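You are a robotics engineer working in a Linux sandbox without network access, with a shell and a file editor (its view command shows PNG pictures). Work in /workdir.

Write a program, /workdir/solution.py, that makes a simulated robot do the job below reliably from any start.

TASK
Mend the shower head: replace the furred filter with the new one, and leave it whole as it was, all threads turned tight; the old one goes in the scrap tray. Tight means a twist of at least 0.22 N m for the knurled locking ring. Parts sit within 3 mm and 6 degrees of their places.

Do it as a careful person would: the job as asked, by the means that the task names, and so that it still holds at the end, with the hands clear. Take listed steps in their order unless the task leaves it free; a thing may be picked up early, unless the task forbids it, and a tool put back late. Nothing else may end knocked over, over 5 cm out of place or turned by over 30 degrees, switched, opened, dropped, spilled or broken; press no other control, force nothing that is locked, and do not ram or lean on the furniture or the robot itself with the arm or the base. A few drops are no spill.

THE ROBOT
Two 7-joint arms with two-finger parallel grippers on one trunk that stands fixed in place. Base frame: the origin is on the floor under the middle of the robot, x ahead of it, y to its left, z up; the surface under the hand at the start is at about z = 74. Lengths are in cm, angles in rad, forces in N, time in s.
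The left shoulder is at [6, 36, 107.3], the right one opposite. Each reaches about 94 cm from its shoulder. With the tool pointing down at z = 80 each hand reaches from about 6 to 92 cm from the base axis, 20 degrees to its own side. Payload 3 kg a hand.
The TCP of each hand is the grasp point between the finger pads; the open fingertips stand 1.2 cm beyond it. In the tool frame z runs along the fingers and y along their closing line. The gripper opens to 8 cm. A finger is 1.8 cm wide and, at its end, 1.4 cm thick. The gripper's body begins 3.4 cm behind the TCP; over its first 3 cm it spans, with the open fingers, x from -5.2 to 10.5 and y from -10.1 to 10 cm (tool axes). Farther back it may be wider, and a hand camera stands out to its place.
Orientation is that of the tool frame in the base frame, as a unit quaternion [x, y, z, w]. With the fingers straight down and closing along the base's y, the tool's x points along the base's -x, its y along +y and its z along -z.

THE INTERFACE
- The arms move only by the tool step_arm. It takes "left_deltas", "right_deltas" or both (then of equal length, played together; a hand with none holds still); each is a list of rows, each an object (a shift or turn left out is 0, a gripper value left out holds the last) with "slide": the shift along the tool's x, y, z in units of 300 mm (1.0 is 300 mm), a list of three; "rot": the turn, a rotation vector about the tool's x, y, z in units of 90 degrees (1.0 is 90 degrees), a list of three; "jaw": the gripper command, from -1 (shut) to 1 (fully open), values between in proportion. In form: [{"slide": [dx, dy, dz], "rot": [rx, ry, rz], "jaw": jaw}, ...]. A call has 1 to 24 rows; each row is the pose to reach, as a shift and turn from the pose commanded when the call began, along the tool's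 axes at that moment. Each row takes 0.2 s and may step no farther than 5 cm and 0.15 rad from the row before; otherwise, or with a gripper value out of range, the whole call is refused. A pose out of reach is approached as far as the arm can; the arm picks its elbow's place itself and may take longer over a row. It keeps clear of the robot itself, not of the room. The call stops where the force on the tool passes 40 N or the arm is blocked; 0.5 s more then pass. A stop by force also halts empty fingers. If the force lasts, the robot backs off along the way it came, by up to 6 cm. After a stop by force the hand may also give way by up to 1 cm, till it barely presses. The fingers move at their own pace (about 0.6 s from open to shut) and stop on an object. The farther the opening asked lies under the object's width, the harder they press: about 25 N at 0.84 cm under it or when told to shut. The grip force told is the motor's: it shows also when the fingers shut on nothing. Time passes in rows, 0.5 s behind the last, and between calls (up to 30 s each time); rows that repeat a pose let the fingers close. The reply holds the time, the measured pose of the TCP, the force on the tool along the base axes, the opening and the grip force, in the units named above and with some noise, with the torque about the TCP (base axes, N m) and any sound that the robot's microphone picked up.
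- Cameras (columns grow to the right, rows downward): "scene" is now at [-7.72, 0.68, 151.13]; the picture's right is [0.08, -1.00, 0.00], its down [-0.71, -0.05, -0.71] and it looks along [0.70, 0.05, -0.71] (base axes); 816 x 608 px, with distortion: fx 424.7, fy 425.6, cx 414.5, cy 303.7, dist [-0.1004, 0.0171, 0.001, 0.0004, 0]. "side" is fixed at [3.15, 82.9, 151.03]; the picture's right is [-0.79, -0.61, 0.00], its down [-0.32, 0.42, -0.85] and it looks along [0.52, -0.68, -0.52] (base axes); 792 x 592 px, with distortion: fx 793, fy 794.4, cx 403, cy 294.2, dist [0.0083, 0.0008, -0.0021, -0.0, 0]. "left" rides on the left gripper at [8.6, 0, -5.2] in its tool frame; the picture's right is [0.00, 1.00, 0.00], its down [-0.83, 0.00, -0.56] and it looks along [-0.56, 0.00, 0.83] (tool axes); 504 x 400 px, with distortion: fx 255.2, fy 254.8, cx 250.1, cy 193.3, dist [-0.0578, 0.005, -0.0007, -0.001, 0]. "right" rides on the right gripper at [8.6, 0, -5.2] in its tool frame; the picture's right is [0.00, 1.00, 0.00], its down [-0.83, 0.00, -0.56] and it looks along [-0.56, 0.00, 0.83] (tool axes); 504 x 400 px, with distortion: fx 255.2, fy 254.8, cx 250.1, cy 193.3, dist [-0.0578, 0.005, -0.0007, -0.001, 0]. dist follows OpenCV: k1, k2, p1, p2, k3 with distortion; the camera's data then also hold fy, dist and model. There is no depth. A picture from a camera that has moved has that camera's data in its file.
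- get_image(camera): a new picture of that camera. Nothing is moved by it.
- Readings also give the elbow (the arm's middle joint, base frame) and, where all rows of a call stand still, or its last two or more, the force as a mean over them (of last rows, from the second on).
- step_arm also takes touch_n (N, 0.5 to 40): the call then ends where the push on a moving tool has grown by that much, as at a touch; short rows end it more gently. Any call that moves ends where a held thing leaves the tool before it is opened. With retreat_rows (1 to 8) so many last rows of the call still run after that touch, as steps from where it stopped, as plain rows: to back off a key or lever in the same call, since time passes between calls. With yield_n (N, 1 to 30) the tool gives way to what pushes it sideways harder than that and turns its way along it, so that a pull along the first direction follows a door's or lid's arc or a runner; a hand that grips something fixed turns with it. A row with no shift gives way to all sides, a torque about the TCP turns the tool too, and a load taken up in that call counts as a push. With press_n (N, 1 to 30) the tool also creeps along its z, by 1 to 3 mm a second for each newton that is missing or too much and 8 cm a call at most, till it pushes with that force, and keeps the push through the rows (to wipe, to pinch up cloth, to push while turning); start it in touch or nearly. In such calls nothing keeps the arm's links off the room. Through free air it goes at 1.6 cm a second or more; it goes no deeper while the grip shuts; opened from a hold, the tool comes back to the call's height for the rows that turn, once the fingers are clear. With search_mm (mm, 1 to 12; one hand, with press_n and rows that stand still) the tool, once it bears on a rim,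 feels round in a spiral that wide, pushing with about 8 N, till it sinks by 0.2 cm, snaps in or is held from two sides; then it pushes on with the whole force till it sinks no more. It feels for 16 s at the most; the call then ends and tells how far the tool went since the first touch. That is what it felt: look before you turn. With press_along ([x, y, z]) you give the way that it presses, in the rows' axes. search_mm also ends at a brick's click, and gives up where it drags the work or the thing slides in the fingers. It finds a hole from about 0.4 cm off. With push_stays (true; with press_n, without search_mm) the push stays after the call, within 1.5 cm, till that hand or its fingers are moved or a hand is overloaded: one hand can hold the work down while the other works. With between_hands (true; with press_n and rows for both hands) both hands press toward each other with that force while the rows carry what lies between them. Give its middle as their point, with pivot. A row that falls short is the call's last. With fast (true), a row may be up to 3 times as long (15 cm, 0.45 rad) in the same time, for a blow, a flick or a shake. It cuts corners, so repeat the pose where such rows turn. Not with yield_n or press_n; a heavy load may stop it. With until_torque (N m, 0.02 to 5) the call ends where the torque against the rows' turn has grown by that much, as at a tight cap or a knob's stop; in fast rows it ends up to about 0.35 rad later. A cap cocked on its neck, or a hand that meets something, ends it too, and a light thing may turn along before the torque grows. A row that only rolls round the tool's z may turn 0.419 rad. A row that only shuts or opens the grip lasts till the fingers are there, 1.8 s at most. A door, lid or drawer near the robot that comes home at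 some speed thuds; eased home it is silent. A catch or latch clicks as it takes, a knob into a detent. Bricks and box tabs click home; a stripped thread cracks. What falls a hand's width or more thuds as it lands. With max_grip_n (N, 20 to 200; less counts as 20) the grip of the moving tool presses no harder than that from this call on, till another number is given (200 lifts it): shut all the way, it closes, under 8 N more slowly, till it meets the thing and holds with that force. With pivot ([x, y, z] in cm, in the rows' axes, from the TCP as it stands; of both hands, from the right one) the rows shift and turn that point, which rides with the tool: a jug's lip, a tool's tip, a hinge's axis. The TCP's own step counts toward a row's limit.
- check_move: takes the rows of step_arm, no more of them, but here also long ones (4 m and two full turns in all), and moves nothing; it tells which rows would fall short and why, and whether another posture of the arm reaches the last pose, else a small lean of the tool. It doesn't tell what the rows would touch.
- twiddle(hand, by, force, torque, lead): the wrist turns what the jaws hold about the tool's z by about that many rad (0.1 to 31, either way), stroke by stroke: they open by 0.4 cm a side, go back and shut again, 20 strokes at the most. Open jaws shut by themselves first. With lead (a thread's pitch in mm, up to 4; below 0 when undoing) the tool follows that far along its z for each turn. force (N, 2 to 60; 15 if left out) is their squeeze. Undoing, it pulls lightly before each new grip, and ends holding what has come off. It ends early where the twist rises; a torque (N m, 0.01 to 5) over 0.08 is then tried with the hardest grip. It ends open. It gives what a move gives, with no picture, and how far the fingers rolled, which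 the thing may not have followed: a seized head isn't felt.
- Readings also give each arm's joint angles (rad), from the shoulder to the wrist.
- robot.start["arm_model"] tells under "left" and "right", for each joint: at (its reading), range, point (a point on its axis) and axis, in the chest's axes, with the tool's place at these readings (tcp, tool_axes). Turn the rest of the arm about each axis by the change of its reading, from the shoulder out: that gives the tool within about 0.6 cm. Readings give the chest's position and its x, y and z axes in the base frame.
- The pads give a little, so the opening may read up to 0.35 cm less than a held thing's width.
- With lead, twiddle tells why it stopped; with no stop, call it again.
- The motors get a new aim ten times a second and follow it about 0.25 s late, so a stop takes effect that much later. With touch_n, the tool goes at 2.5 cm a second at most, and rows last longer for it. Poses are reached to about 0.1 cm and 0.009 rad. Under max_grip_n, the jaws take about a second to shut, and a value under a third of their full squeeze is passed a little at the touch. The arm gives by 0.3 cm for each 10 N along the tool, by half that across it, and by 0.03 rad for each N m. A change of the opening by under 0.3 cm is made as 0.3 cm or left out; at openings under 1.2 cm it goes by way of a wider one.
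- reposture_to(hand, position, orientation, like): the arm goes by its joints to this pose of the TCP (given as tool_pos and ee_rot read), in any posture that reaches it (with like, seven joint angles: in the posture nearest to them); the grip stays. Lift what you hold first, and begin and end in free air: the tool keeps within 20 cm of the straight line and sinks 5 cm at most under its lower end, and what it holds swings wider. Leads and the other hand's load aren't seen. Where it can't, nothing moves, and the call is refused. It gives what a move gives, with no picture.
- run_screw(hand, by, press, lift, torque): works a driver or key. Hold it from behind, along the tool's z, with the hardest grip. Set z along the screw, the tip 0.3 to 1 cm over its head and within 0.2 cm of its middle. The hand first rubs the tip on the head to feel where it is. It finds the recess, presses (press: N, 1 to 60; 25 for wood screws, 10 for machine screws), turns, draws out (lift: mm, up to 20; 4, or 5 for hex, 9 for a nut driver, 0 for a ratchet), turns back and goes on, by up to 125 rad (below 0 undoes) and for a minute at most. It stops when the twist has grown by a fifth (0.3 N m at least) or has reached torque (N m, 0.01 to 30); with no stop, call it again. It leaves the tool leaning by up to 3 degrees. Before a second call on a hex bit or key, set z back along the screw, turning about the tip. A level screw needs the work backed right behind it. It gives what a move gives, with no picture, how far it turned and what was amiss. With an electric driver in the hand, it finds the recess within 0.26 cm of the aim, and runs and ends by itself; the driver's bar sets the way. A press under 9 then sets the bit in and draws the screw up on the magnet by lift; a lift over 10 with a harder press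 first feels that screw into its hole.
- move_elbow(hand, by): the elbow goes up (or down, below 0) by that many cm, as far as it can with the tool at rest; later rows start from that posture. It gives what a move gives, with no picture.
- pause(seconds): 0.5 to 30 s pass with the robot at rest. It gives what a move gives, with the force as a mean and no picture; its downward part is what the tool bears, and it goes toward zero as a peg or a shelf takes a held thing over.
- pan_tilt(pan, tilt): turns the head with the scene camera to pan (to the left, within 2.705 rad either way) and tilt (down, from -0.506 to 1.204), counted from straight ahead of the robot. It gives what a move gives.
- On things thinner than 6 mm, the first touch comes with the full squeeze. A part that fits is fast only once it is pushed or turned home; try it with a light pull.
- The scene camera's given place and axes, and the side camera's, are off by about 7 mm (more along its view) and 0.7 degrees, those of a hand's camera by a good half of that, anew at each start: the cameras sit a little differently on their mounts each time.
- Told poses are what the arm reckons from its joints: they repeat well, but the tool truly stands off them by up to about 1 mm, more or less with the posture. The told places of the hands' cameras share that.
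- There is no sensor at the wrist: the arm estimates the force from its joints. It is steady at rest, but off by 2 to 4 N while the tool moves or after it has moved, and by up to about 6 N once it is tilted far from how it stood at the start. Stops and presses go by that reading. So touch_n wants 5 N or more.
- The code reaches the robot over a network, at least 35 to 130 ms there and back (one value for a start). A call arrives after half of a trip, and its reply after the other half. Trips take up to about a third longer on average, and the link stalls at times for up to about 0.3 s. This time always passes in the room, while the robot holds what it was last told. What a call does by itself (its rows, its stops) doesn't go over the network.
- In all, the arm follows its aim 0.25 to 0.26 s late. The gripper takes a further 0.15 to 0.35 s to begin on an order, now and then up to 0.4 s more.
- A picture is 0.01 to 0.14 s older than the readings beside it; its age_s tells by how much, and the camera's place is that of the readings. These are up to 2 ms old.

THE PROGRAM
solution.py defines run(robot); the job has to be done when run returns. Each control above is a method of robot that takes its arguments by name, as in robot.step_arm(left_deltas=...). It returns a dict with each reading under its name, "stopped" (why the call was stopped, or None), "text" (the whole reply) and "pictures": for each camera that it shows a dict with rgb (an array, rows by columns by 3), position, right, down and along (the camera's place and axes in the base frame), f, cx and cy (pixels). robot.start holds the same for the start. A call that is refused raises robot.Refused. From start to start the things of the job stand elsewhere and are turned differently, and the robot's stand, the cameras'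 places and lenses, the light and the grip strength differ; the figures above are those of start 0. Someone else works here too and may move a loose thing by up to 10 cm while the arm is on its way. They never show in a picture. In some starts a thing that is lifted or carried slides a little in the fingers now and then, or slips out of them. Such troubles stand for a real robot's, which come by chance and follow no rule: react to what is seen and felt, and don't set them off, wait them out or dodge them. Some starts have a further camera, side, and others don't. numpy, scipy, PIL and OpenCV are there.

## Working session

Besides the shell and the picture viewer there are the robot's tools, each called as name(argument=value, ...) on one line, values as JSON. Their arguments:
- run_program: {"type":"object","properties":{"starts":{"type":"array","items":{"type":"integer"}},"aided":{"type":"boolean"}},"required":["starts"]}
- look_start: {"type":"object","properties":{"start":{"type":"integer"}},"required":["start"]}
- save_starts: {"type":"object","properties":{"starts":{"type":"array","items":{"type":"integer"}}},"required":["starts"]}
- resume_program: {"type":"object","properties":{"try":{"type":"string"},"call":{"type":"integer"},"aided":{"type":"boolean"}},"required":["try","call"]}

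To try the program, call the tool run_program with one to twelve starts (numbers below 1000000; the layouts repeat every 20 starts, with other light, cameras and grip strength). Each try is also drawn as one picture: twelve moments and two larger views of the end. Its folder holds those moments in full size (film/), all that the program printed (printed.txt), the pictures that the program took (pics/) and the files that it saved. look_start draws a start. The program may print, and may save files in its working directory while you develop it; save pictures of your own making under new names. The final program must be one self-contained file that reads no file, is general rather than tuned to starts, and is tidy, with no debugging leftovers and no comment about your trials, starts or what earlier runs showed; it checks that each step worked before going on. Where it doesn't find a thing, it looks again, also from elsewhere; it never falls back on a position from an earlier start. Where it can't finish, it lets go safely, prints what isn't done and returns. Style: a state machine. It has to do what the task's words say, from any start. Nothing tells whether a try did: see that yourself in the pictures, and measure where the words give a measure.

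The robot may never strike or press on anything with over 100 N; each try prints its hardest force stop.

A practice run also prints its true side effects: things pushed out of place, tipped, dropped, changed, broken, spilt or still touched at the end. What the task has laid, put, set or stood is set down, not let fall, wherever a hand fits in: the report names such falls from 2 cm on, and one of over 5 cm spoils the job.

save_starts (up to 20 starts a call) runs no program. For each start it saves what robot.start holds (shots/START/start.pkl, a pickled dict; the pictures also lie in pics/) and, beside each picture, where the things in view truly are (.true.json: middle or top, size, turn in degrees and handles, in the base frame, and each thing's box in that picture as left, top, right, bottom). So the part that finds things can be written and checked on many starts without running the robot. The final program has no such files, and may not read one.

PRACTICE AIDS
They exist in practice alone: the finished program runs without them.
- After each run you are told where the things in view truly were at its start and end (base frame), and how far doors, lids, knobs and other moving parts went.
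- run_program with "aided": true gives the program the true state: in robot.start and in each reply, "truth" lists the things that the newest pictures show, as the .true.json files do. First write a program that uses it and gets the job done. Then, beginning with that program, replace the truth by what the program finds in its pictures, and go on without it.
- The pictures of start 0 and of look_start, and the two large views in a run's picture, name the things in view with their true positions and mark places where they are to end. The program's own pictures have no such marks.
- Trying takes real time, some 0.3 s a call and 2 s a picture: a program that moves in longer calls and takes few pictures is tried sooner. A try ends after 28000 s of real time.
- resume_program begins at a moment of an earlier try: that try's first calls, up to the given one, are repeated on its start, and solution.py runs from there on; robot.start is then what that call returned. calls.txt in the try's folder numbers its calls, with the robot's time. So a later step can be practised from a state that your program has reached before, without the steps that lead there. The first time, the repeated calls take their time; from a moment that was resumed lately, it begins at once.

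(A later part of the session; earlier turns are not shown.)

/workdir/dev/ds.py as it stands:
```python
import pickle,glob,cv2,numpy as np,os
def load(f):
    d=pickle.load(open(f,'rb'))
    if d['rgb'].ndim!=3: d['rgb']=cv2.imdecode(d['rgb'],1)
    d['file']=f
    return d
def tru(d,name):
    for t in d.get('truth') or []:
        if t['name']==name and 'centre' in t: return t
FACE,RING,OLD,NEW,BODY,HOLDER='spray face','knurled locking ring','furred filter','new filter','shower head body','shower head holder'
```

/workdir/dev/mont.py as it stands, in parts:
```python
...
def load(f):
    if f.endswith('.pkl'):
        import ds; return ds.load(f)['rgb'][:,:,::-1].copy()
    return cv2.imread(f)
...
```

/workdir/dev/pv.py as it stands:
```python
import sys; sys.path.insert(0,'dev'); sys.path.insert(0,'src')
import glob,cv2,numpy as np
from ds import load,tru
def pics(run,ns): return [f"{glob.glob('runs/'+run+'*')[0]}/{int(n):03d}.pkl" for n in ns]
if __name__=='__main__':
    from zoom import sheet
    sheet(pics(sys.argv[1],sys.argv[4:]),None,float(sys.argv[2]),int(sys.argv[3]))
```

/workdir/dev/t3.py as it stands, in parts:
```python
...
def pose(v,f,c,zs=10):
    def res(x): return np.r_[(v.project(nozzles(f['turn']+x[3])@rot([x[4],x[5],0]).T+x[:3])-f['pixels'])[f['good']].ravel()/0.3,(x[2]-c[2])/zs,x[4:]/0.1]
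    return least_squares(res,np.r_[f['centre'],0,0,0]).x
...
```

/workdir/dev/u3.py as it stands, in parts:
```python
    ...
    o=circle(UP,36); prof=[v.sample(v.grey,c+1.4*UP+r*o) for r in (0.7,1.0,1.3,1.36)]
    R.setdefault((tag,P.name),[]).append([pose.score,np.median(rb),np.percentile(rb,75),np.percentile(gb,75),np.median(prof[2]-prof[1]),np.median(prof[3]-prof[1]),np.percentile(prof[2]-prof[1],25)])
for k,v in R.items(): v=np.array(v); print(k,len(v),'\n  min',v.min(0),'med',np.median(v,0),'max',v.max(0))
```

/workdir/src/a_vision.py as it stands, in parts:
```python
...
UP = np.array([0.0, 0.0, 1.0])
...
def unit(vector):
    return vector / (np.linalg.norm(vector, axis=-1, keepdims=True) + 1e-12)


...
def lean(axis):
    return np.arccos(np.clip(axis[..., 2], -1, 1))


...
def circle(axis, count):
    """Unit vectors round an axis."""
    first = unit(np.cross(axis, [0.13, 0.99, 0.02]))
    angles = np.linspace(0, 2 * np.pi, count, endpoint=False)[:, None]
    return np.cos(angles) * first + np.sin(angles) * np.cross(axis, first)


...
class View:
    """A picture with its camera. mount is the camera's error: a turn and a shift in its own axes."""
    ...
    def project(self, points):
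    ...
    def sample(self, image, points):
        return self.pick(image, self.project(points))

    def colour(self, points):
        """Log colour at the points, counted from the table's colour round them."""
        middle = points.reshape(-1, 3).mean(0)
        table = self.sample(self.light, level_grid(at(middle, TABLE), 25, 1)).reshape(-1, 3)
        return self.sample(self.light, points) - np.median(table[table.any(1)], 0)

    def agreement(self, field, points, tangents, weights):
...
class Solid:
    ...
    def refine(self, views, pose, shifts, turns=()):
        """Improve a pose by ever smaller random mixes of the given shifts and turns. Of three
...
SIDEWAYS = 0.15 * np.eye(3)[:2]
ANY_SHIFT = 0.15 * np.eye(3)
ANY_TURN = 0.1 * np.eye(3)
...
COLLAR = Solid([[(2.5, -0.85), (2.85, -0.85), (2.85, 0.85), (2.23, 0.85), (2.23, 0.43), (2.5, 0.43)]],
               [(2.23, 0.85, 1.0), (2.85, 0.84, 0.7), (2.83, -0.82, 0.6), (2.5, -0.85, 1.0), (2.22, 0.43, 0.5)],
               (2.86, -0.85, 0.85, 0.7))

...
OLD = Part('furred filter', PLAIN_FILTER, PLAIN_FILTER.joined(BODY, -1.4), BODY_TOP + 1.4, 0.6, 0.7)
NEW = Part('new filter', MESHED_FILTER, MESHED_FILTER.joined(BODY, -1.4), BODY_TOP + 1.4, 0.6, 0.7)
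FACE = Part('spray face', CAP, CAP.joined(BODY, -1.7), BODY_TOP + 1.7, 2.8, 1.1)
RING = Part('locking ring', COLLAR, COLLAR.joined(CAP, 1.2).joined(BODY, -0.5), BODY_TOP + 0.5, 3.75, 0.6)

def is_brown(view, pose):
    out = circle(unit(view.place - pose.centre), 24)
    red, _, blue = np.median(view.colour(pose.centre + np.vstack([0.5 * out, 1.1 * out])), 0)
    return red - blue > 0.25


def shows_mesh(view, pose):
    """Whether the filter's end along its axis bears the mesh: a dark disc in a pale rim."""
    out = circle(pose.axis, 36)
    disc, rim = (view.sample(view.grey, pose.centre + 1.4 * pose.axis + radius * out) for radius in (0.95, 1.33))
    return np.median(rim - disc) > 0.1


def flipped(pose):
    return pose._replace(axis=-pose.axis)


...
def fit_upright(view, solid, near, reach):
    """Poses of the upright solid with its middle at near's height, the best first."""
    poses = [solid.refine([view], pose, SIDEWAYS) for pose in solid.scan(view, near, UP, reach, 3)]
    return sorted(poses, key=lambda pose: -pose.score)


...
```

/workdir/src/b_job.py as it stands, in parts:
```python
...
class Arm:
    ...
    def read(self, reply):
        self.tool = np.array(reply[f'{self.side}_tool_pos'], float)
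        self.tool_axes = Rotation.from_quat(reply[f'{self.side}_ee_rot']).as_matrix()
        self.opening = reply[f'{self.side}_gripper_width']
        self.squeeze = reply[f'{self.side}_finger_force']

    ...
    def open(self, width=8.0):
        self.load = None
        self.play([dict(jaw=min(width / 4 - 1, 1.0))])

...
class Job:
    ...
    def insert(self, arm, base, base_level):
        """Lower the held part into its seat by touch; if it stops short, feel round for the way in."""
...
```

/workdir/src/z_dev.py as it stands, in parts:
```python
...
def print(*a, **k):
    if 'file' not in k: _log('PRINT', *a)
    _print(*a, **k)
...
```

```bash
cd /workdir; python3 - <<'EOF'
s=open('src/a_vision.py').read()
s=s.replace('''        return self.sample(self.light, points) - np.median(table[table.any(1)], 0)
''','''        table = table[table.any(1)]
        grey = table.mean(1, keepdims=True)
        return self.sample(self.light, points) - np.median(table - grey, 0) - np.median(grey)
''')
open('src/a_vision.py','w').write(s)
s=open('dev/u3.py').read()
s=s.replace("np.median(rb),np.percentile(rb,75),np.percentile(gb,75)","np.percentile(rb,75),np.percentile(gb,75),np.percentile((rb+gb)/2,75),np.percentile((rb+gb)/2,85)")
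open('dev/u3.py','w').write(s)
EOF
python3 dev/u3.py; cat > dev/u4.py <<'EOF'
from pv import *
from a_vision import *
np.set_printoptions(precision=2,suppress=True,linewidth=220)
for f in pics('025',[27,28,29]):
    d=load(f); v=View(d,d['mount']); pose=fit_upright(v,NEW.solid,np.array([61,14,75.8]),2)[0]; c=pose.centre
    o=circle(UP,36); print(pose,[np.median(v.sample(v.grey,c+1.4*UP+r*o)).round(2) for r in (0.7,0.95,1.0,1.2,1.3,1.33,1.36)],is_brown(v,pose))
for f in glob.glob('runs/011_start4/*')+glob.glob('runs/006*/tray2.pkl'): 
    if f.endswith('pkl'):
        d=load(f); t=tru(d,'new filter')
        if t and t['tilt']>100: print(f,t['centre'],d['pos'])
EOF
python3 dev/u4.py
```

```text
('new12', 'new filter') 24 
  min [ 0.59 -0.12 -0.08 -0.1  -0.08  0.29  0.27  0.22] med [ 0.63 -0.07 -0.03 -0.05 -0.04  0.38  0.38  0.33] max [ 0.71 -0.02 -0.   -0.01  0.    0.46  0.53  0.42]
('new4.5', 'new filter') 24 
  min [ 0.5  -0.11 -0.07 -0.09 -0.06  0.29  0.22  0.22] med [ 0.61 -0.    0.02  0.01  0.02  0.36  0.4   0.27] max [0.7  0.03 0.04 0.03 0.04 0.46 0.53 0.41]
('newin_left', 'new filter') 21 
  min [ 0.48 -0.03 -0.01 -0.02 -0.01  0.34  0.34  0.25] med [0.56 0.   0.02 0.01 0.02 0.41 0.52 0.33] max [0.6  0.03 0.04 0.03 0.05 0.46 0.59 0.41]
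('facein_over', 'new filter') 20 
  min [ 0.47 -0.03 -0.01 -0.02 -0.01  0.31  0.34  0.25] med [ 0.56 -0.01  0.01  0.    0.02  0.39  0.44  0.31] max [0.63 0.02 0.03 0.02 0.04 0.45 0.58 0.4 ]
('old_L', 'furred filter') 24 
  min [ 0.46  0.55  0.32  0.44  0.48 -0.34 -0.41 -0.62] med [ 0.54  0.59  0.37  0.48  0.51 -0.23 -0.09 -0.5 ] max [ 0.59  0.64  0.4   0.52  0.54 -0.11  0.17 -0.37]
('old12', 'furred filter') 24 
  min [ 0.39  0.4   0.24  0.32  0.37 -0.34 -0.41 -0.59] med [ 0.56  0.49  0.3   0.39  0.44 -0.25 -0.3  -0.47] max [ 0.7   0.58  0.37  0.46  0.49  0.03 -0.03 -0.11]
('old4.5', 'furred filter') 24 
  min [ 0.25  0.52  0.32  0.42  0.48 -0.34 -0.26 -0.62] med [ 0.5   0.58  0.37  0.48  0.52 -0.16 -0.07 -0.48] max [ 0.63  0.67  0.41  0.54  0.56  0.62  1.2  -0.03]
('old_left', 'furred filter') 24 
  min [ 0.24  0.47  0.25  0.35  0.4  -0.44 -0.61 -0.73] med [ 0.49  0.58  0.3   0.44  0.48 -0.28 -0.36 -0.52] max [ 0.6   0.74  0.39  0.55  0.61  0.   -0.08 -0.32]
('scrap', 'furred filter') 24 
  min [ 0.42  0.33  0.19  0.26  0.3  -0.59 -0.64 -0.71] med [ 0.59  0.38  0.23  0.31  0.36 -0.33 -0.42 -0.5 ] max [ 0.7   0.53  0.3   0.41  0.46 -0.17 -0.24 -0.36]
('quit_look', 'new filter') 2 
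  min [ 0.53 -0.14 -0.09 -0.12 -0.11  0.09  0.01 -0.2 ] med [ 0.54 -0.1  -0.07 -0.08 -0.08  0.15  0.09 -0.1 ] max [ 0.55 -0.06 -0.04 -0.05 -0.05  0.21  0.17 -0.01]
Pose(centre=array([59.94, 13.82, 75.8 ]), axis=array([0., 0., 1.]), score=np.float64(0.6055909835871008)) [np.float32(4.93), np.float32(4.84), np.float32(4.84), np.float32(4.96), np.float32(5.0), np.float32(4.95), np.float32(4.89)] False
Pose(centre=array([59.94, 13.81, 75.8 ]), axis=array([0., 0., 1.]), score=np.float64(0.6050064947381837)) [np.float32(4.99), np.float32(4.9), np.float32(4.91), np.float32(5.0), np.float32(5.07), np.float32(5.01), np.float32(4.94)] False
Pose(centre=array([59.94, 13.8 , 75.8 ]), axis=array([0., 0., 1.]), score=np.float64(0.6483686472578554)) [np.float32(4.16), np.float32(4.06), np.float32(4.06), np.float32(4.23), np.float32(4.41), np.float32(4.41), np.float32(4.4)] False
runs/011_start4/046_quit_up.pkl [61.6, 28.0, 75.8] [ 42.1  -42.02 114.02]
runs/011_start4/043_quit.pkl [61.6, 28.0, 75.8] [67.75  0.49 89.01]
runs/011_start4/042_newin_over.pkl [61.6, 28.0, 75.8] [67.75  0.49 89.01]
runs/011_start4/044_quit_up.pkl [61.6, 28.0, 75.8] [67.75  0.41 98.88]
runs/011_start4/045_quit.pkl [61.6, 28.0, 75.8] [ 42.04 -42.05 103.97]
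runs/011_start4/047_quit_scene.pkl [61.6, 28.0, 75.8] [ 42.1  -42.02 114.02]
runs/011_start4/041_newin_up.pkl [61.6, 28.4, 76.0] [59.92 22.24 83.95]
```

```bash
cd /workdir; python3 - <<'EOF'
s=open('src/a_vision.py').read()
a=s.index("def is_brown"); b=s.index("def flipped")
s=s[:a]+'''def is_brown(view, pose):
    out = circle(unit(view.place - pose.centre), 24)
    colours = view.colour(pose.centre + np.vstack([0.4 * out, 0.8 * out, 1.2 * out]))
    return np.percentile(colours @ [0.5, 0.5, -1.0], 85) > 0.17


def shows_mesh(view, pose):
    """Whether the filter's end along its axis bears the mesh: a dark disc in a pale rim."""
    out = circle(pose.axis, 36)
    disc, rim = (view.sample(view.grey, pose.centre + 1.4 * pose.axis + radius * out) for radius in (0.98, 1.29))
    return np.median(rim - disc) > 0.07


'''+s[b:]
s=s.replace('''(2.5, -0.85, 1.0), (2.22, 0.43, 0.5)],
               (2.86, -0.85, 0.85, 0.7))''','''(2.5, -0.85, 1.0), (2.22, 0.43, 0.5),
                (2.84, 0.44, 0.6)], (2.86, -0.85, 0.85, 0.7))''')
open('src/a_vision.py','w').write(s)
EOF
cat > dev/u5.py <<'EOF'
import sys,time; sys.path.insert(0,'dev'); sys.path.insert(0,'src')
import ds,glob,pickle,os
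from ds import load,tru
from a_vision import *
np.set_printoptions(precision=2,suppress=True,linewidth=220)
M=pickle.load(open('dev/mounts.pkl','rb'))
R={}
for run in M:
  for tags,P,n,seated in ((['new12'],NEW,ds.NEW,0),(['face212'],FACE,ds.FACE,0),(['ring212'],RING,ds.RING,0),(['head4.5'],RING,ds.RING,1),(['head4.5','004_cal'],RING,ds.RING,1),(['head4.5','005_cal'],RING,ds.RING,1),(['head4.5','004_cal','005_cal'],RING,ds.RING,1),(['head4.5','004_cal'],FACE,ds.FACE,1),(['newin_left'],NEW,ds.NEW,1),(['facein_left'],FACE,ds.FACE,1),(['old_L'],OLD,ds.OLD,1)):
    g=[sorted(glob.glob(run+f'/*{tag}.pkl')) for tag in tags]
    if not all(g): continue
    D=[load(x[-1]) for x in g]; vs=[View(d,M[run]) for d in D]; t=tru(D[0],n)
    if not t or t['tilt']>3 : continue
    c=np.array(t['centre'])
    if not 50<vs[0].project(c)[0]<450: continue
    S=P.seated if seated else P.solid
    pose=fit_upright(vs[0],S,c,1.5)[0]; pose=S.refine(vs,pose,SIDEWAYS); free=S.refine(vs,pose,ANY_SHIFT,ANY_TURN)
    flip=S.refine(vs,flipped(pose),SIDEWAYS)
    wrong=S.refine(vs,pose._replace(centre=pose.centre+[0,0,0.6]),SIDEWAYS*2)
    R.setdefault((str(tags),P.name),[]).append([pose.score,*(pose.centre-c)[:2],free.centre[2]-c[2],np.degrees(lean(free.axis)),pose.score/free.score,flip.score/pose.score,wrong.score/pose.score])
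print('score dx dy | free dz lean | con/free flip/con high/con')
for k,v in R.items(): v=np.array(v); print(k,len(v),'\n  min',v.min(0),'med',np.median(v,0),'max',v.max(0))
EOF
python3 dev/u5.py
```

```text
score dx dy | free dz lean | con/free flip/con high/con
("['new12']", 'new filter') 24 
  min [ 0.59 -0.13 -0.14  0.03  0.11  0.95  0.98  0.78] med [ 0.63  0.06 -0.02  0.11  0.64  0.98  1.06  0.86] max [0.71 0.21 0.19 0.18 1.51 1.   1.13 0.99]
("['face212']", 'spray face') 22 
  min [ 0.39 -0.19 -0.24 -0.09  0.25  0.87  0.49  0.79] med [ 0.49  0.05 -0.04  0.13  0.74  0.96  0.63  0.88] max [0.53 0.17 0.16 0.21 8.26 1.   0.72 1.  ]
("['ring212']", 'locking ring') 19 
  min [ 0.48 -0.08 -0.21 -0.15  0.07  0.96  0.6   0.73] med [ 0.58  0.06 -0.03  0.08  0.62  0.98  0.67  0.79] max [0.62 0.25 0.15 0.16 1.23 0.99 0.73 0.88]
("['head4.5']", 'locking ring') 26 
  min [ 0.29 -1.6  -0.23 -0.31  4.1   0.7   0.75  0.76] med [ 0.37  0.01 -0.03 -0.   10.49  0.9   0.89  0.9 ] max [ 0.45  1.26  0.9   0.18 12.65  1.03  1.14  1.04]
("['head4.5', '004_cal']", 'locking ring') 26 
  min [ 0.15 -1.57 -0.21 -0.33  2.23  0.8   0.72  0.76] med [ 0.35  0.02  0.   -0.1  10.48  0.89  0.87  0.89] max [ 0.41  0.91  0.97  0.26 22.46  1.    1.09  1.71]
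("['head4.5', '005_cal']", 'locking ring') 26 
  min [ 0.12 -1.6  -0.28 -0.38  0.75  0.63  0.77  0.74] med [ 0.36  0.02 -0.03  0.01  8.36  0.92  0.91  0.92] max [ 0.43  1.08  0.9   0.23 22.8   1.05  1.48  1.95]
("['head4.5', '004_cal', '005_cal']", 'locking ring') 26 
  min [ 0.15 -1.57 -0.21 -0.38  1.96  0.8   0.75  0.8 ] med [ 0.38  0.02  0.01 -0.08 10.67  0.9   0.89  0.93] max [ 0.43  0.91  0.97  0.26 22.46  1.01  1.08  1.83]
("['head4.5', '004_cal']", 'spray face') 26 
  min [ 0.42 -0.19 -0.19 -0.09  0.17  0.87  0.59  0.41] med [ 0.47  0.   -0.05 -0.03  0.57  0.96  0.67  0.49] max [0.55 0.11 0.17 0.04 1.97 1.   0.81 0.56]
("['newin_left']", 'new filter') 21 
  min [ 0.52 -0.14 -0.15 -0.05  0.55  0.91  1.12  0.6 ] med [ 0.59  0.03 -0.01  0.01  1.66  0.96  1.29  0.66] max [0.65 0.21 0.18 0.1  3.65 0.99 1.46 0.74]
("['facein_left']", 'spray face') 20 
  min [ 0.51 -0.19 -0.18 -0.24  0.07  0.81  0.72  0.48] med [ 0.58  0.02 -0.04 -0.09  0.38  0.95  0.79  0.58] max [0.62 0.12 0.13 0.02 0.93 1.   0.91 0.63]
("['old_L']", 'furred filter') 24 
  min [ 0.45 -0.14 -0.16 -0.06  0.48  0.9   1.05  0.61] med [ 0.57 -0.   -0.04  0.    1.97  0.94  1.36  0.68] max [0.62 0.22 0.19 0.17 2.95 0.99 1.71 0.92]
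```

```bash
cd /workdir && wc -l src/*.py solution.py && cat src/a_vision.py
```

```text
   448 src/a_vision.py
   706 src/b_job.py
    66 src/z_dev.py
  1218 solution.py
  2438 total
"""Mend the shower head: swap its furred filter for the new one.

The scene camera finds the holder and the trays. The hand cameras are calibrated on the nozzles
of the spray face and then find every part by fitting its outline to the edges in their pictures.
A state machine takes the head apart and builds it up again. Each state looks first and hands over
to the next only when it sees its part in place, so a part that was moved, slid or fell is simply
found and taken again.

Lengths are in cm, angles in rad, places in the base frame.
"""
from collections import Counter, namedtuple
from enum import Enum

import cv2
import numpy as np
from scipy.ndimage import map_coordinates, maximum_filter
from scipy.optimize import least_squares
from scipy.spatial.transform import Rotation

UP = np.array([0.0, 0.0, 1.0])
TABLE = 74.0
BODY_TOP = TABLE + 8.0          # the body's rim, on which filter and face stand
SEAL_TOP = BODY_TOP + 0.6
HEAD_TOP = BODY_TOP + 3.4
TRAVEL = TABLE + 16.0           # hand height at which a carried part clears the head
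REACH = 79.5                    # from a shoulder, with the fingers down

LEAD = 0.2 / (2 * np.pi)        # the ring's rise for each rad
THREAD = 19.2                   # its turn from the thread's mouth to tight
RING_TIGHT = BODY_TOP - 0.1     # height of its middle when tight
STROKE = (-1.7, 0.85)           # the wrist's yaw at both ends of a stroke
TIGHT_TORQUE = 0.45             # N m; twice what is asked, since the torque is an estimate
GRIP, HARD_GRIP = 30, 60        # N

GOOD_FIT = 0.36                 # agreement of an outline with a picture's edges
GOOD_NOZZLES = 0.45
GOOD_PLATE = 0.45
LEVEL = np.radians(6)
SETTLES = np.radians(18)        # a part let go with less lean than this drops square

Pose = namedtuple('Pose', 'centre axis score')


class Trouble(Exception):
    """A step did not work out; its state may try again."""


# ---------------------------------------------------------------------------------- geometry

def rot(vector):
    return Rotation.from_rotvec(vector).as_matrix()


def unit(vector):
    return vector / (np.linalg.norm(vector, axis=-1, keepdims=True) + 1e-12)


def at(point, z):
    return np.array([point[0], point[1], z], float)


def apart(a, b):
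    """Distance in plan."""
    return np.linalg.norm(np.asarray(a)[..., :2] - np.asarray(b)[..., :2], axis=-1)


def lean(axis):
    return np.arccos(np.clip(axis[..., 2], -1, 1))


def hand(yaw=0.0, pitch=0.0):
    """Tool axes with the fingers down; a positive pitch raises the camera's side."""
    return rot(yaw * UP) @ rot([0, pitch, 0]) @ np.diag([-1.0, 1.0, -1.0])


def circle(axis, count):
    """Unit vectors round an axis."""
    first = unit(np.cross(axis, [0.13, 0.99, 0.02]))
    angles = np.linspace(0, 2 * np.pi, count, endpoint=False)[:, None]
    return np.cos(angles) * first + np.sin(angles) * np.cross(axis, first)


def level_grid(centre, reach, step):
    """Points on the level plane through centre; rows run along x, columns along y."""
    ticks = np.arange(-round(reach / step), round(reach / step) + 1) * step
    return np.stack(np.meshgrid(ticks, ticks, [0.0], indexing='ij'), -1)[:, :, 0] + centre


def blur(image, sigma):
    return cv2.GaussianBlur(image, (0, 0), sigma)


def peaks(scores, size, count):
    """Indices of the highest local maxima."""
    found = np.argwhere(scores == maximum_filter(scores, size))
    return [tuple(index) for index in found[np.argsort(-scores[tuple(found.T)])[:count]]]


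# ---------------------------------------------------------------------------------- pictures

class View:
    """A picture with its camera. mount is the camera's error: a turn and a shift in its own axes."""

    def __init__(self, picture, mount=np.zeros(6)):
        self.told_axes = np.array([picture['right'], picture['down'], picture['along']], float)
        self.told_place = np.array(picture['position'], float)
        self.focal = np.array([picture['f'], picture.get('fy', picture['f'])], float)
        self.middle = np.array([picture['cx'], picture['cy']], float)
        self.distortion = np.array(picture.get('dist', np.zeros(5)), float)
        self.remount(mount)
        self.light = np.log(picture['rgb'].astype(np.float32) + 14.0)
        self.grey = self.light.mean(2)
        self.sharp = self.edge_field()
        self.soft = blur(self.sharp, 1.0)

    def remount(self, mount):
        self.axes = rot(mount[:3]) @ self.told_axes
        self.place = self.told_place + mount[3:] @ self.told_axes

    def edge_field(self):
        """Each pixel's edge direction as a double-angle vector, of length 1 on a clear edge."""
        smooth = blur(self.light, 0.8)
        gx, gy = (cv2.Sobel(smooth, cv2.CV_32F, *order) / 8 for order in ((1, 0), (0, 1)))
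        xx, yy, xy = (gx * gx).mean(2), (gy * gy).mean(2), (gx * gy).mean(2)
        power = xx + yy
        grain = 4 * np.median(power) + 0.008 ** 2
        crest = power / (cv2.dilate(power, np.ones((3, 3), np.uint8)) + 1e-9)
        return np.dstack([xx - yy, 2 * xy]) * (crest / (power + grain))[..., None]

    def project(self, points):
        local = (points - self.place) @ self.axes.T
        depth = np.maximum(local[..., 2], 0.5)
        x, y = np.clip(local[..., 0] / depth, -1.6, 1.6), np.clip(local[..., 1] / depth, -1.6, 1.6)
        k1, k2, p1, p2, k3 = self.distortion
        r2 = x * x + y * y
        gain = 1 + r2 * (k1 + r2 * (k2 + r2 * k3))
        u = x * gain + 2 * p1 * x * y + p2 * (r2 + 2 * x * x)
        v = y * gain + p1 * (r2 + 2 * y * y) + 2 * p2 * x * y
        return np.stack([u, v], -1) * self.focal + self.middle

    @staticmethod
    def pick(image, pixels):
        rows = pixels.reshape(-1, pixels.shape[-2], 2).astype(np.float32)
        return cv2.remap(image, rows, None, cv2.INTER_LINEAR).reshape(pixels.shape[:-1] + image.shape[2:])

    def sample(self, image, points):
        return self.pick(image, self.project(points))

    def colour(self, points):
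        """Log colour at the points, counted from the table's colour round them."""
        middle = points.reshape(-1, 3).mean(0)
        table = self.sample(self.light, level_grid(at(middle, TABLE), 25, 1)).reshape(-1, 3)
        table = table[table.any(1)]
        grey = table.mean(1, keepdims=True)
        return self.sample(self.light, points) - np.median(table - grey, 0) - np.median(grey)

    def agreement(self, field, points, tangents, weights):
        """How well the picture's edges run along the tangents, for each set of points."""
        pixels = self.project(points)
        along = unit(self.project(points + 0.02 * tangents) - pixels)
        u, v = along[..., 0], along[..., 1]
        seen = self.pick(field, pixels)
        return (seen[..., 0] * (v * v - u * u) - 2 * seen[..., 1] * u * v) @ weights / weights.sum()


# ---------------------------------------------------------------------------------- holder and trays

Plate = namedtuple('Plate', 'name size floor rim tint')
HOLDER = Plate('holder', (12.0, 10.0), TABLE + 1.8, TABLE + 1.8, (-3.0, 0.0, 3.0))
SPARES = Plate('spares tray', (16.0, 14.0), TABLE + 0.4, TABLE + 1.2, (-3.0, 0.0, 3.0))
SCRAP = Plate('scrap tray', (15.0, 13.0), TABLE + 0.4, TABLE + 2.5, (2.0, -2.0, 0.0))


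class Footprint:
    """Where a plate lies."""

    def __init__(self, plate, centre, yaw):
        self.plate, self.centre, self.yaw = plate, centre, yaw

    def outside(self, points):
        """How far the points lie outside the plate's outline; below 0 within it."""
        local = (points - self.centre) @ rot(self.yaw * UP)
        return (np.abs(local[..., :2]) - np.array(self.plate.size) / 2).max(-1)


def bare_table(colour):
    """Mask of what has the table's hue and about its brightness."""
    colour = blur(colour, 1.5)
    grey = colour.mean(2)
    return (np.abs(colour - grey[..., None]).max(2) < 0.08) & (np.abs(grey) < 0.45)


def find_plate(view, plate, near, reach, besides=()):
    """Match a rectangle of the plate's colour. The leaflet behind the work shows such shapes too,
    so the nearer of two alike wins."""
    step, half = 0.25, 52
    grid = level_grid(at(near, TABLE), reach + half * step, step)
    tint = np.minimum(*(view.colour(grid + rise * UP) @ plate.tint for rise in (0, plate.rim - TABLE)))
    tinted = np.float32(np.clip(tint - 0.2, 0, 1))
    for other in besides:
        tinted[other.outside(grid) < 0.5] = 0
    places = grid[half:-half, half:-half]
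    best, footprint = -np.inf, None
    for yaw in np.radians(np.arange(0, 180, 4)):
        outside = Footprint(plate, np.zeros(3), yaw).outside(level_grid(np.zeros(3), half * step, step))
        within, border = (outside < 0) & (outside > -3), (outside > 0.3) & (outside < 2)
        scores = cv2.matchTemplate(tinted, np.float32(within / within.sum() - border / border.sum()), cv2.TM_CCORR)
        ranks = np.where(scores > GOOD_PLATE, scores - 0.015 * places[..., 0], -np.inf)
        index = np.unravel_index(ranks.argmax(), ranks.shape)
        if ranks[index] > best:
            best, footprint = ranks[index], Footprint(plate, places[index], yaw)
    return footprint


# ---------------------------------------------------------------------------------- nozzles

Nozzles = namedtuple('Nozzles', 'score centre turn pixels good')


def nozzle_pattern(turn):
    return np.array([[radius * np.cos(angle), radius * np.sin(angle), 0.0]
                     for radius, count in ((0.5, 6), (1.1, 12), (1.72, 18))
                     for angle in turn + np.arange(count) * 2 * np.pi / count])


def find_nozzles(view, near, reach, scales=(0.9, 0.94, 0.97, 1.0, 1.03, 1.06, 1.1)):
    """Match the pattern of dark nozzles on a level spray face, then centre on each of them."""
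    step, half = 0.04, 50
    grid = level_grid(near, reach + 2.2, step)
    plan = view.sample(view.grey, grid)
    dark = blur(plan, 0.2 / step) - blur(plan, 0.07 / step)
    spots = np.tanh(dark / 0.12)
    ticks = np.arange(-half, half + 1) * step
    matches = []
    for scale in scales:
        for turn in np.radians(np.arange(0, 60, 4)):
            pattern = nozzle_pattern(turn) * scale
            gx, gy = (np.exp(-(ticks[:, None] - pattern[:, i]) ** 2 / (2 * 0.09 ** 2)) for i in (0, 1))
            dots = (gx @ gy.T).astype(np.float32)
            scores = cv2.matchTemplate(spots, dots - blur(dots, 0.18 / step), cv2.TM_CCORR_NORMED)
            _, score, _, (column, row) = cv2.minMaxLoc(scores)
            matches.append((score, row, column, turn, scale))
    score, row, column, turn, scale = max(matches)
    centre = grid[row + half, column + half]
    expected = (nozzle_pattern(turn) * scale + centre - grid[0, 0])[:, :2] / step
    window = level_grid(np.zeros(3), 4, 1).reshape(-1, 3)[:, :2]
    found = expected
    for _ in range(8):
        patch = map_coordinates(dark, (found[:, None] + window).transpose(2, 0, 1), order=1, mode='nearest')
        weights = np.maximum(patch, 0) ** 2 * np.exp(-(window ** 2).sum(1) / 18)
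        found = found + weights @ window / (weights.sum(1, keepdims=True) + 1e-9)
    strength = map_coordinates(dark, found.T, order=1, mode='nearest')
    good = (strength > 0.4 * np.median(strength)) & (apart(found, expected) * step < 0.2)
    points = np.c_[found * step, np.zeros(len(found))] + grid[0, 0]
    return Nozzles(score, centre, turn, view.project(points), good)


def solve_mount(sightings):
    """The camera's mount error and the middle of the face's top, from (view, nozzles) pairs."""
    first = sightings[0][1]

    def errors(unknown):
        mount, top, spin, tip = unknown[:6], unknown[6:9], unknown[9], unknown[10:]
        rows = [(top[2:] - first.centre[2]) / 0.03, mount[:3] / 0.007, mount[3:] / 0.5, tip / 0.02]
        for view, nozzles in sightings:
            view.remount(mount)
            turn = first.turn + round((nozzles.turn - first.turn) / (np.pi / 3)) * np.pi / 3
            points = nozzle_pattern(turn + spin) @ rot([*tip, 0]).T + top
            rows.append((view.project(points) - nozzles.pixels)[nozzles.good].ravel() / 2)
        return np.concatenate(rows)

    solved = least_squares(errors, np.r_[np.zeros(6), first.centre, np.zeros(3)],
                           x_scale=np.repeat([0.01, 0.3, 0.3, 0.01], 3))
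    if np.sqrt(np.mean(solved.fun ** 2)) > 1.0:
        raise Trouble('the views of the nozzles do not agree')
    return solved.x[:6], solved.x[6:9]


# ---------------------------------------------------------------------------------- round parts

class Solid:
    """A body of revolution about its middle: its sections as (radius, height) polygons, the rims
    (radius, height, weight) that show as edges, and its wall (radius, low, high, weight)."""
    CELL = 0.04

    def __init__(self, sections, rims, wall):
        self.sections, self.rims, self.wall = sections, rims, wall
        filled = np.zeros((400, 100), np.uint8)
        for section in sections:
            cv2.fillPoly(filled, [np.int32(np.round(np.array(section) / self.CELL + [0, 200]))], 1)
        self.filled = cv2.erode(filled, np.ones((3, 3), np.uint8))

    def joined(self, other, height):
        """This solid, partly hidden by another on its axis."""
        shifted = [np.array(section) + [0, height] for section in other.sections]
        return Solid(self.sections + shifted, self.rims, self.wall)

    def edges(self, eye, axis, spacing):
        """Points, tangents and weights of the edges that show from eye, counted from the middle."""
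        lines = []
        for radius, height, weight in self.rims:
            out = circle(axis, int(2 * np.pi * radius / spacing))
            lines.append((radius * out + height * axis, np.cross(axis, out), np.full(len(out), weight)))
        radius, low, high, weight = self.wall
        across = eye - (eye @ axis) * axis
        sine = radius / max(np.linalg.norm(across), 1e-6)
        heights = np.arange(low + spacing / 2, high, spacing)[:, None]
        for side in (-1, 1) if sine < 0.8 else ():
            out = sine * unit(across) + side * np.sqrt(1 - sine ** 2) * np.cross(axis, unit(across))
            lines.append((radius * out + heights * axis, axis + 0 * heights, np.full(len(heights), weight)))
        points, tangents, weights = map(np.concatenate, zip(*lines))
        rays = unit(eye - points)
        paths = points[:, None] + rays[:, None] * np.arange(0.15, 7, 0.15)[:, None]
        z = paths @ axis
        r = np.sqrt(np.maximum((paths ** 2).sum(-1) - z ** 2, 0))
        cells = np.clip(z / self.CELL + 200.5, 0, 399).astype(int), np.minimum(r / self.CELL + 0.5, 99).astype(int)
        shows = ~self.filled[cells].any(1)
        weights = weights * np.linalg.norm(np.cross(tangents, rays), axis=1)
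        return points[shows], tangents[shows], weights[shows]

    def scan(self, view, near, axis, reach, count):
        """The best places of the solid on the level plane round near."""
        grid = level_grid(near, reach, 0.25)
        scores = np.zeros(grid.shape[:2])
        for i in range(0, len(grid), 25):
            for j in range(0, len(grid), 25):
                tile = grid[i:i + 25, j:j + 25]
                points, tangents, weights = self.edges(view.place - tile.mean((0, 1)), axis, 0.5)
                scores[i:i + 25, j:j + 25] = view.agreement(view.soft, tile[:, :, None] + points, tangents, weights)
        return [Pose(grid[index], axis, scores[index]) for index in peaks(scores, 7, count)]

    def refine(self, views, pose, shifts, turns=()):
        """Improve a pose by ever smaller random mixes of the given shifts and turns. Of three
        views the worst is left out, as the solid may be hidden there."""
        motions = np.array([[*shift, 0, 0, 0] for shift in shifts] + [[0, 0, 0, *turn] for turn in turns])
        centre, axis, _ = pose
        chance = np.random.default_rng(0)
        for narrowing in range(8):
            moves = chance.normal(size=(240, len(motions))) @ motions * 0.66 ** narrowing
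            moves[0] = 0
            spins = rot(moves[:, 3:]).transpose(0, 2, 1)
            scores = []
            for view in views:
                points, tangents, weights = self.edges(view.place - centre, axis, 0.25)
                scores.append(view.agreement(view.soft if narrowing < 2 else view.sharp,
                                             points @ spins + centre + moves[:, None, :3], tangents @ spins, weights))
            scores = np.sort(scores, 0)[-2:].mean(0)
            move = moves[np.argsort(-scores)[:5]].mean(0)
            centre, axis = centre + move[:3], rot(move[3:]) @ axis
        return Pose(centre, axis, scores.max())


SIDEWAYS = 0.15 * np.eye(3)[:2]
ANY_SHIFT = 0.15 * np.eye(3)
ANY_TURN = 0.1 * np.eye(3)

BODY = Solid([[(0, -1.0), (2.44, -1.0), (2.44, 0), (1.82, 0), (1.8, 0.6), (1.53, 0.6), (1.53, 0), (0, 0)]],
             [(2.43, 0, 1.0), (1.84, 0.1, 0.8), (1.8, 0.56, 0.8), (1.53, 0.6, 0.8), (2.46, -0.94, 1.0)],
             (2.45, -0.94, 0, 1.0))
PLAIN_FILTER = Solid([[(0, -1.4), (1.38, -1.4), (1.5, -1.28), (1.5, 1.22), (1.32, 1.4), (0, 1.4)]],
                     [(1.5, 1.22, 1.0), (1.5, -1.28, 1.0)], (1.5, -1.28, 1.22, 1.0))
MESHED_FILTER = Solid(PLAIN_FILTER.sections, PLAIN_FILTER.rims + [(1.19, 1.4, 1.0)], PLAIN_FILTER.wall)
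CAP = Solid([[(1.85, -1.7), (2.42, -1.7), (2.42, -1.35), (2.23, -1.35), (2.23, 1.5), (2.03, 1.69), (0, 1.69),
              (0, 1.2), (1.85, 1.2)]],
            [(2.03, 1.69, 1.0), (2.23, 1.5, 0.7), (2.23, -1.35, 1.0), (2.42, -1.35, 0.5), (2.42, -1.7, 0.5),
             (1.85, -1.7, 1.0)], (2.23, -1.35, 1.5, 1.0))
COLLAR = Solid([[(2.5, -0.85), (2.85, -0.85), (2.85, 0.85), (2.23, 0.85), (2.23, 0.43), (2.5, 0.43)]],
               [(2.23, 0.85, 1.0), (2.85, 0.84, 0.7), (2.83, -0.82, 0.6), (2.5, -0.85, 1.0), (2.22, 0.43, 0.5),
                (2.84, 0.44, 0.6)], (2.86, -0.85, 0.85, 0.7))


class Part:
    """A loose part: its shape alone and on the head, the height of its middle there, how far it
    slides on to get there, and how far over its middle the fingers take it."""

    def __init__(self, name, solid, seated, seat, entry, grip):
        self.name, self.solid, self.seated = name, solid, seated
        self.seat, self.entry, self.grip = seat, entry, grip
        self.width = 2 * solid.wall[0]
        self.radius, self.half = np.abs(solid.sections[0]).max(0)

    def depth(self, axis):
        """From its middle down to its lowest point."""
        return self.half * np.abs(axis[..., 2]) + self.radius * np.sin(lean(axis))


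OLD = Part('furred filter', PLAIN_FILTER, PLAIN_FILTER.joined(BODY, -1.4), BODY_TOP + 1.4, 0.6, 0.7)
NEW = Part('new filter', MESHED_FILTER, MESHED_FILTER.joined(BODY, -1.4), BODY_TOP + 1.4, 0.6, 0.7)
FACE = Part('spray face', CAP, CAP.joined(BODY, -1.7), BODY_TOP + 1.7, 2.8, 1.1)
RING = Part('locking ring', COLLAR, COLLAR.joined(CAP, 1.2).joined(BODY, -0.5), BODY_TOP + 0.5, 3.75, 0.6)


def is_brown(view, pose):
    out = circle(unit(view.place - pose.centre), 24)
    colours = view.colour(pose.centre + np.vstack([0.4 * out, 0.8 * out, 1.2 * out]))
    return np.percentile(colours @ [0.5, 0.5, -1.0], 85) > 0.17


def shows_mesh(view, pose):
    """Whether the filter's end along its axis bears the mesh: a dark disc in a pale rim."""
    out = circle(pose.axis, 36)
    disc, rim = (view.sample(view.grey, pose.centre + 1.4 * pose.axis + radius * out) for radius in (0.98, 1.29))
    return np.median(rim - disc) > 0.07


def flipped(pose):
    return pose._replace(axis=-pose.axis)


def is_upright(view, part, solid, pose):
    """Whether what was fitted as the upright part is that part, and right way up."""
    if pose.score < GOOD_FIT:
        return False
    if part is OLD:
        return is_brown(view, pose)
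    if part is NEW:
        return shows_mesh(view, pose) and not is_brown(view, pose)
    if part is FACE:
        return find_nozzles(view, pose.centre + part.half * UP, 0.4, (0.96, 1.0, 1.04)).score > GOOD_NOZZLES
    return pose.score > solid.refine([view], flipped(pose), SIDEWAYS).score


def fit_upright(view, solid, near, reach):
    """Poses of the upright solid with its middle at near's height, the best first."""
    poses = [solid.refine([view], pose, SIDEWAYS) for pose in solid.scan(view, near, UP, reach, 3)]
    return sorted(poses, key=lambda pose: -pose.score)


def fit_lying(views, part, floor_point):
    """The part's best pose near a point of the surface that it lies on, whichever way up."""
    axes = [UP, -UP] + [np.cos(tilt) * UP + np.sin(tilt) * out
                        for tilt, count in ((20, 6), (45, 12), (68, 16), (90, 24), (112, 16), (135, 12), (160, 6))
                        for tilt in [np.radians(tilt)] for out in circle(UP, count)]
    poses = []
    for view in views:
        rough = [part.solid.scan(view, floor_point + part.depth(axis) * UP, axis, 3.0, 1)[0] for axis in axes]
        for pose in sorted(rough, key=lambda pose: -pose.score)[:5]:
            sight = unit(pose.centre - view.place)
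            poses.append(part.solid.refine(views, pose, [*ANY_SHIFT, sight], ANY_TURN))
    best = max(poses, key=lambda pose: pose.score)
    best = max((part.solid.refine(views, pose, ANY_SHIFT, ANY_TURN) for pose in (best, flipped(best))),
               key=lambda pose: pose.score)
    if part is NEW:
        view, end = max(((view, end) for view in views for end in (best, flipped(best))),
                        key=lambda pair: unit(pair[0].place - best.centre) @ pair[1].axis)
        best = end if shows_mesh(view, end) else flipped(end)
    right_colour = any(is_brown(view, best) for view in views) == (part is OLD)
    return best if best.score > GOOD_FIT and right_colour else None
```

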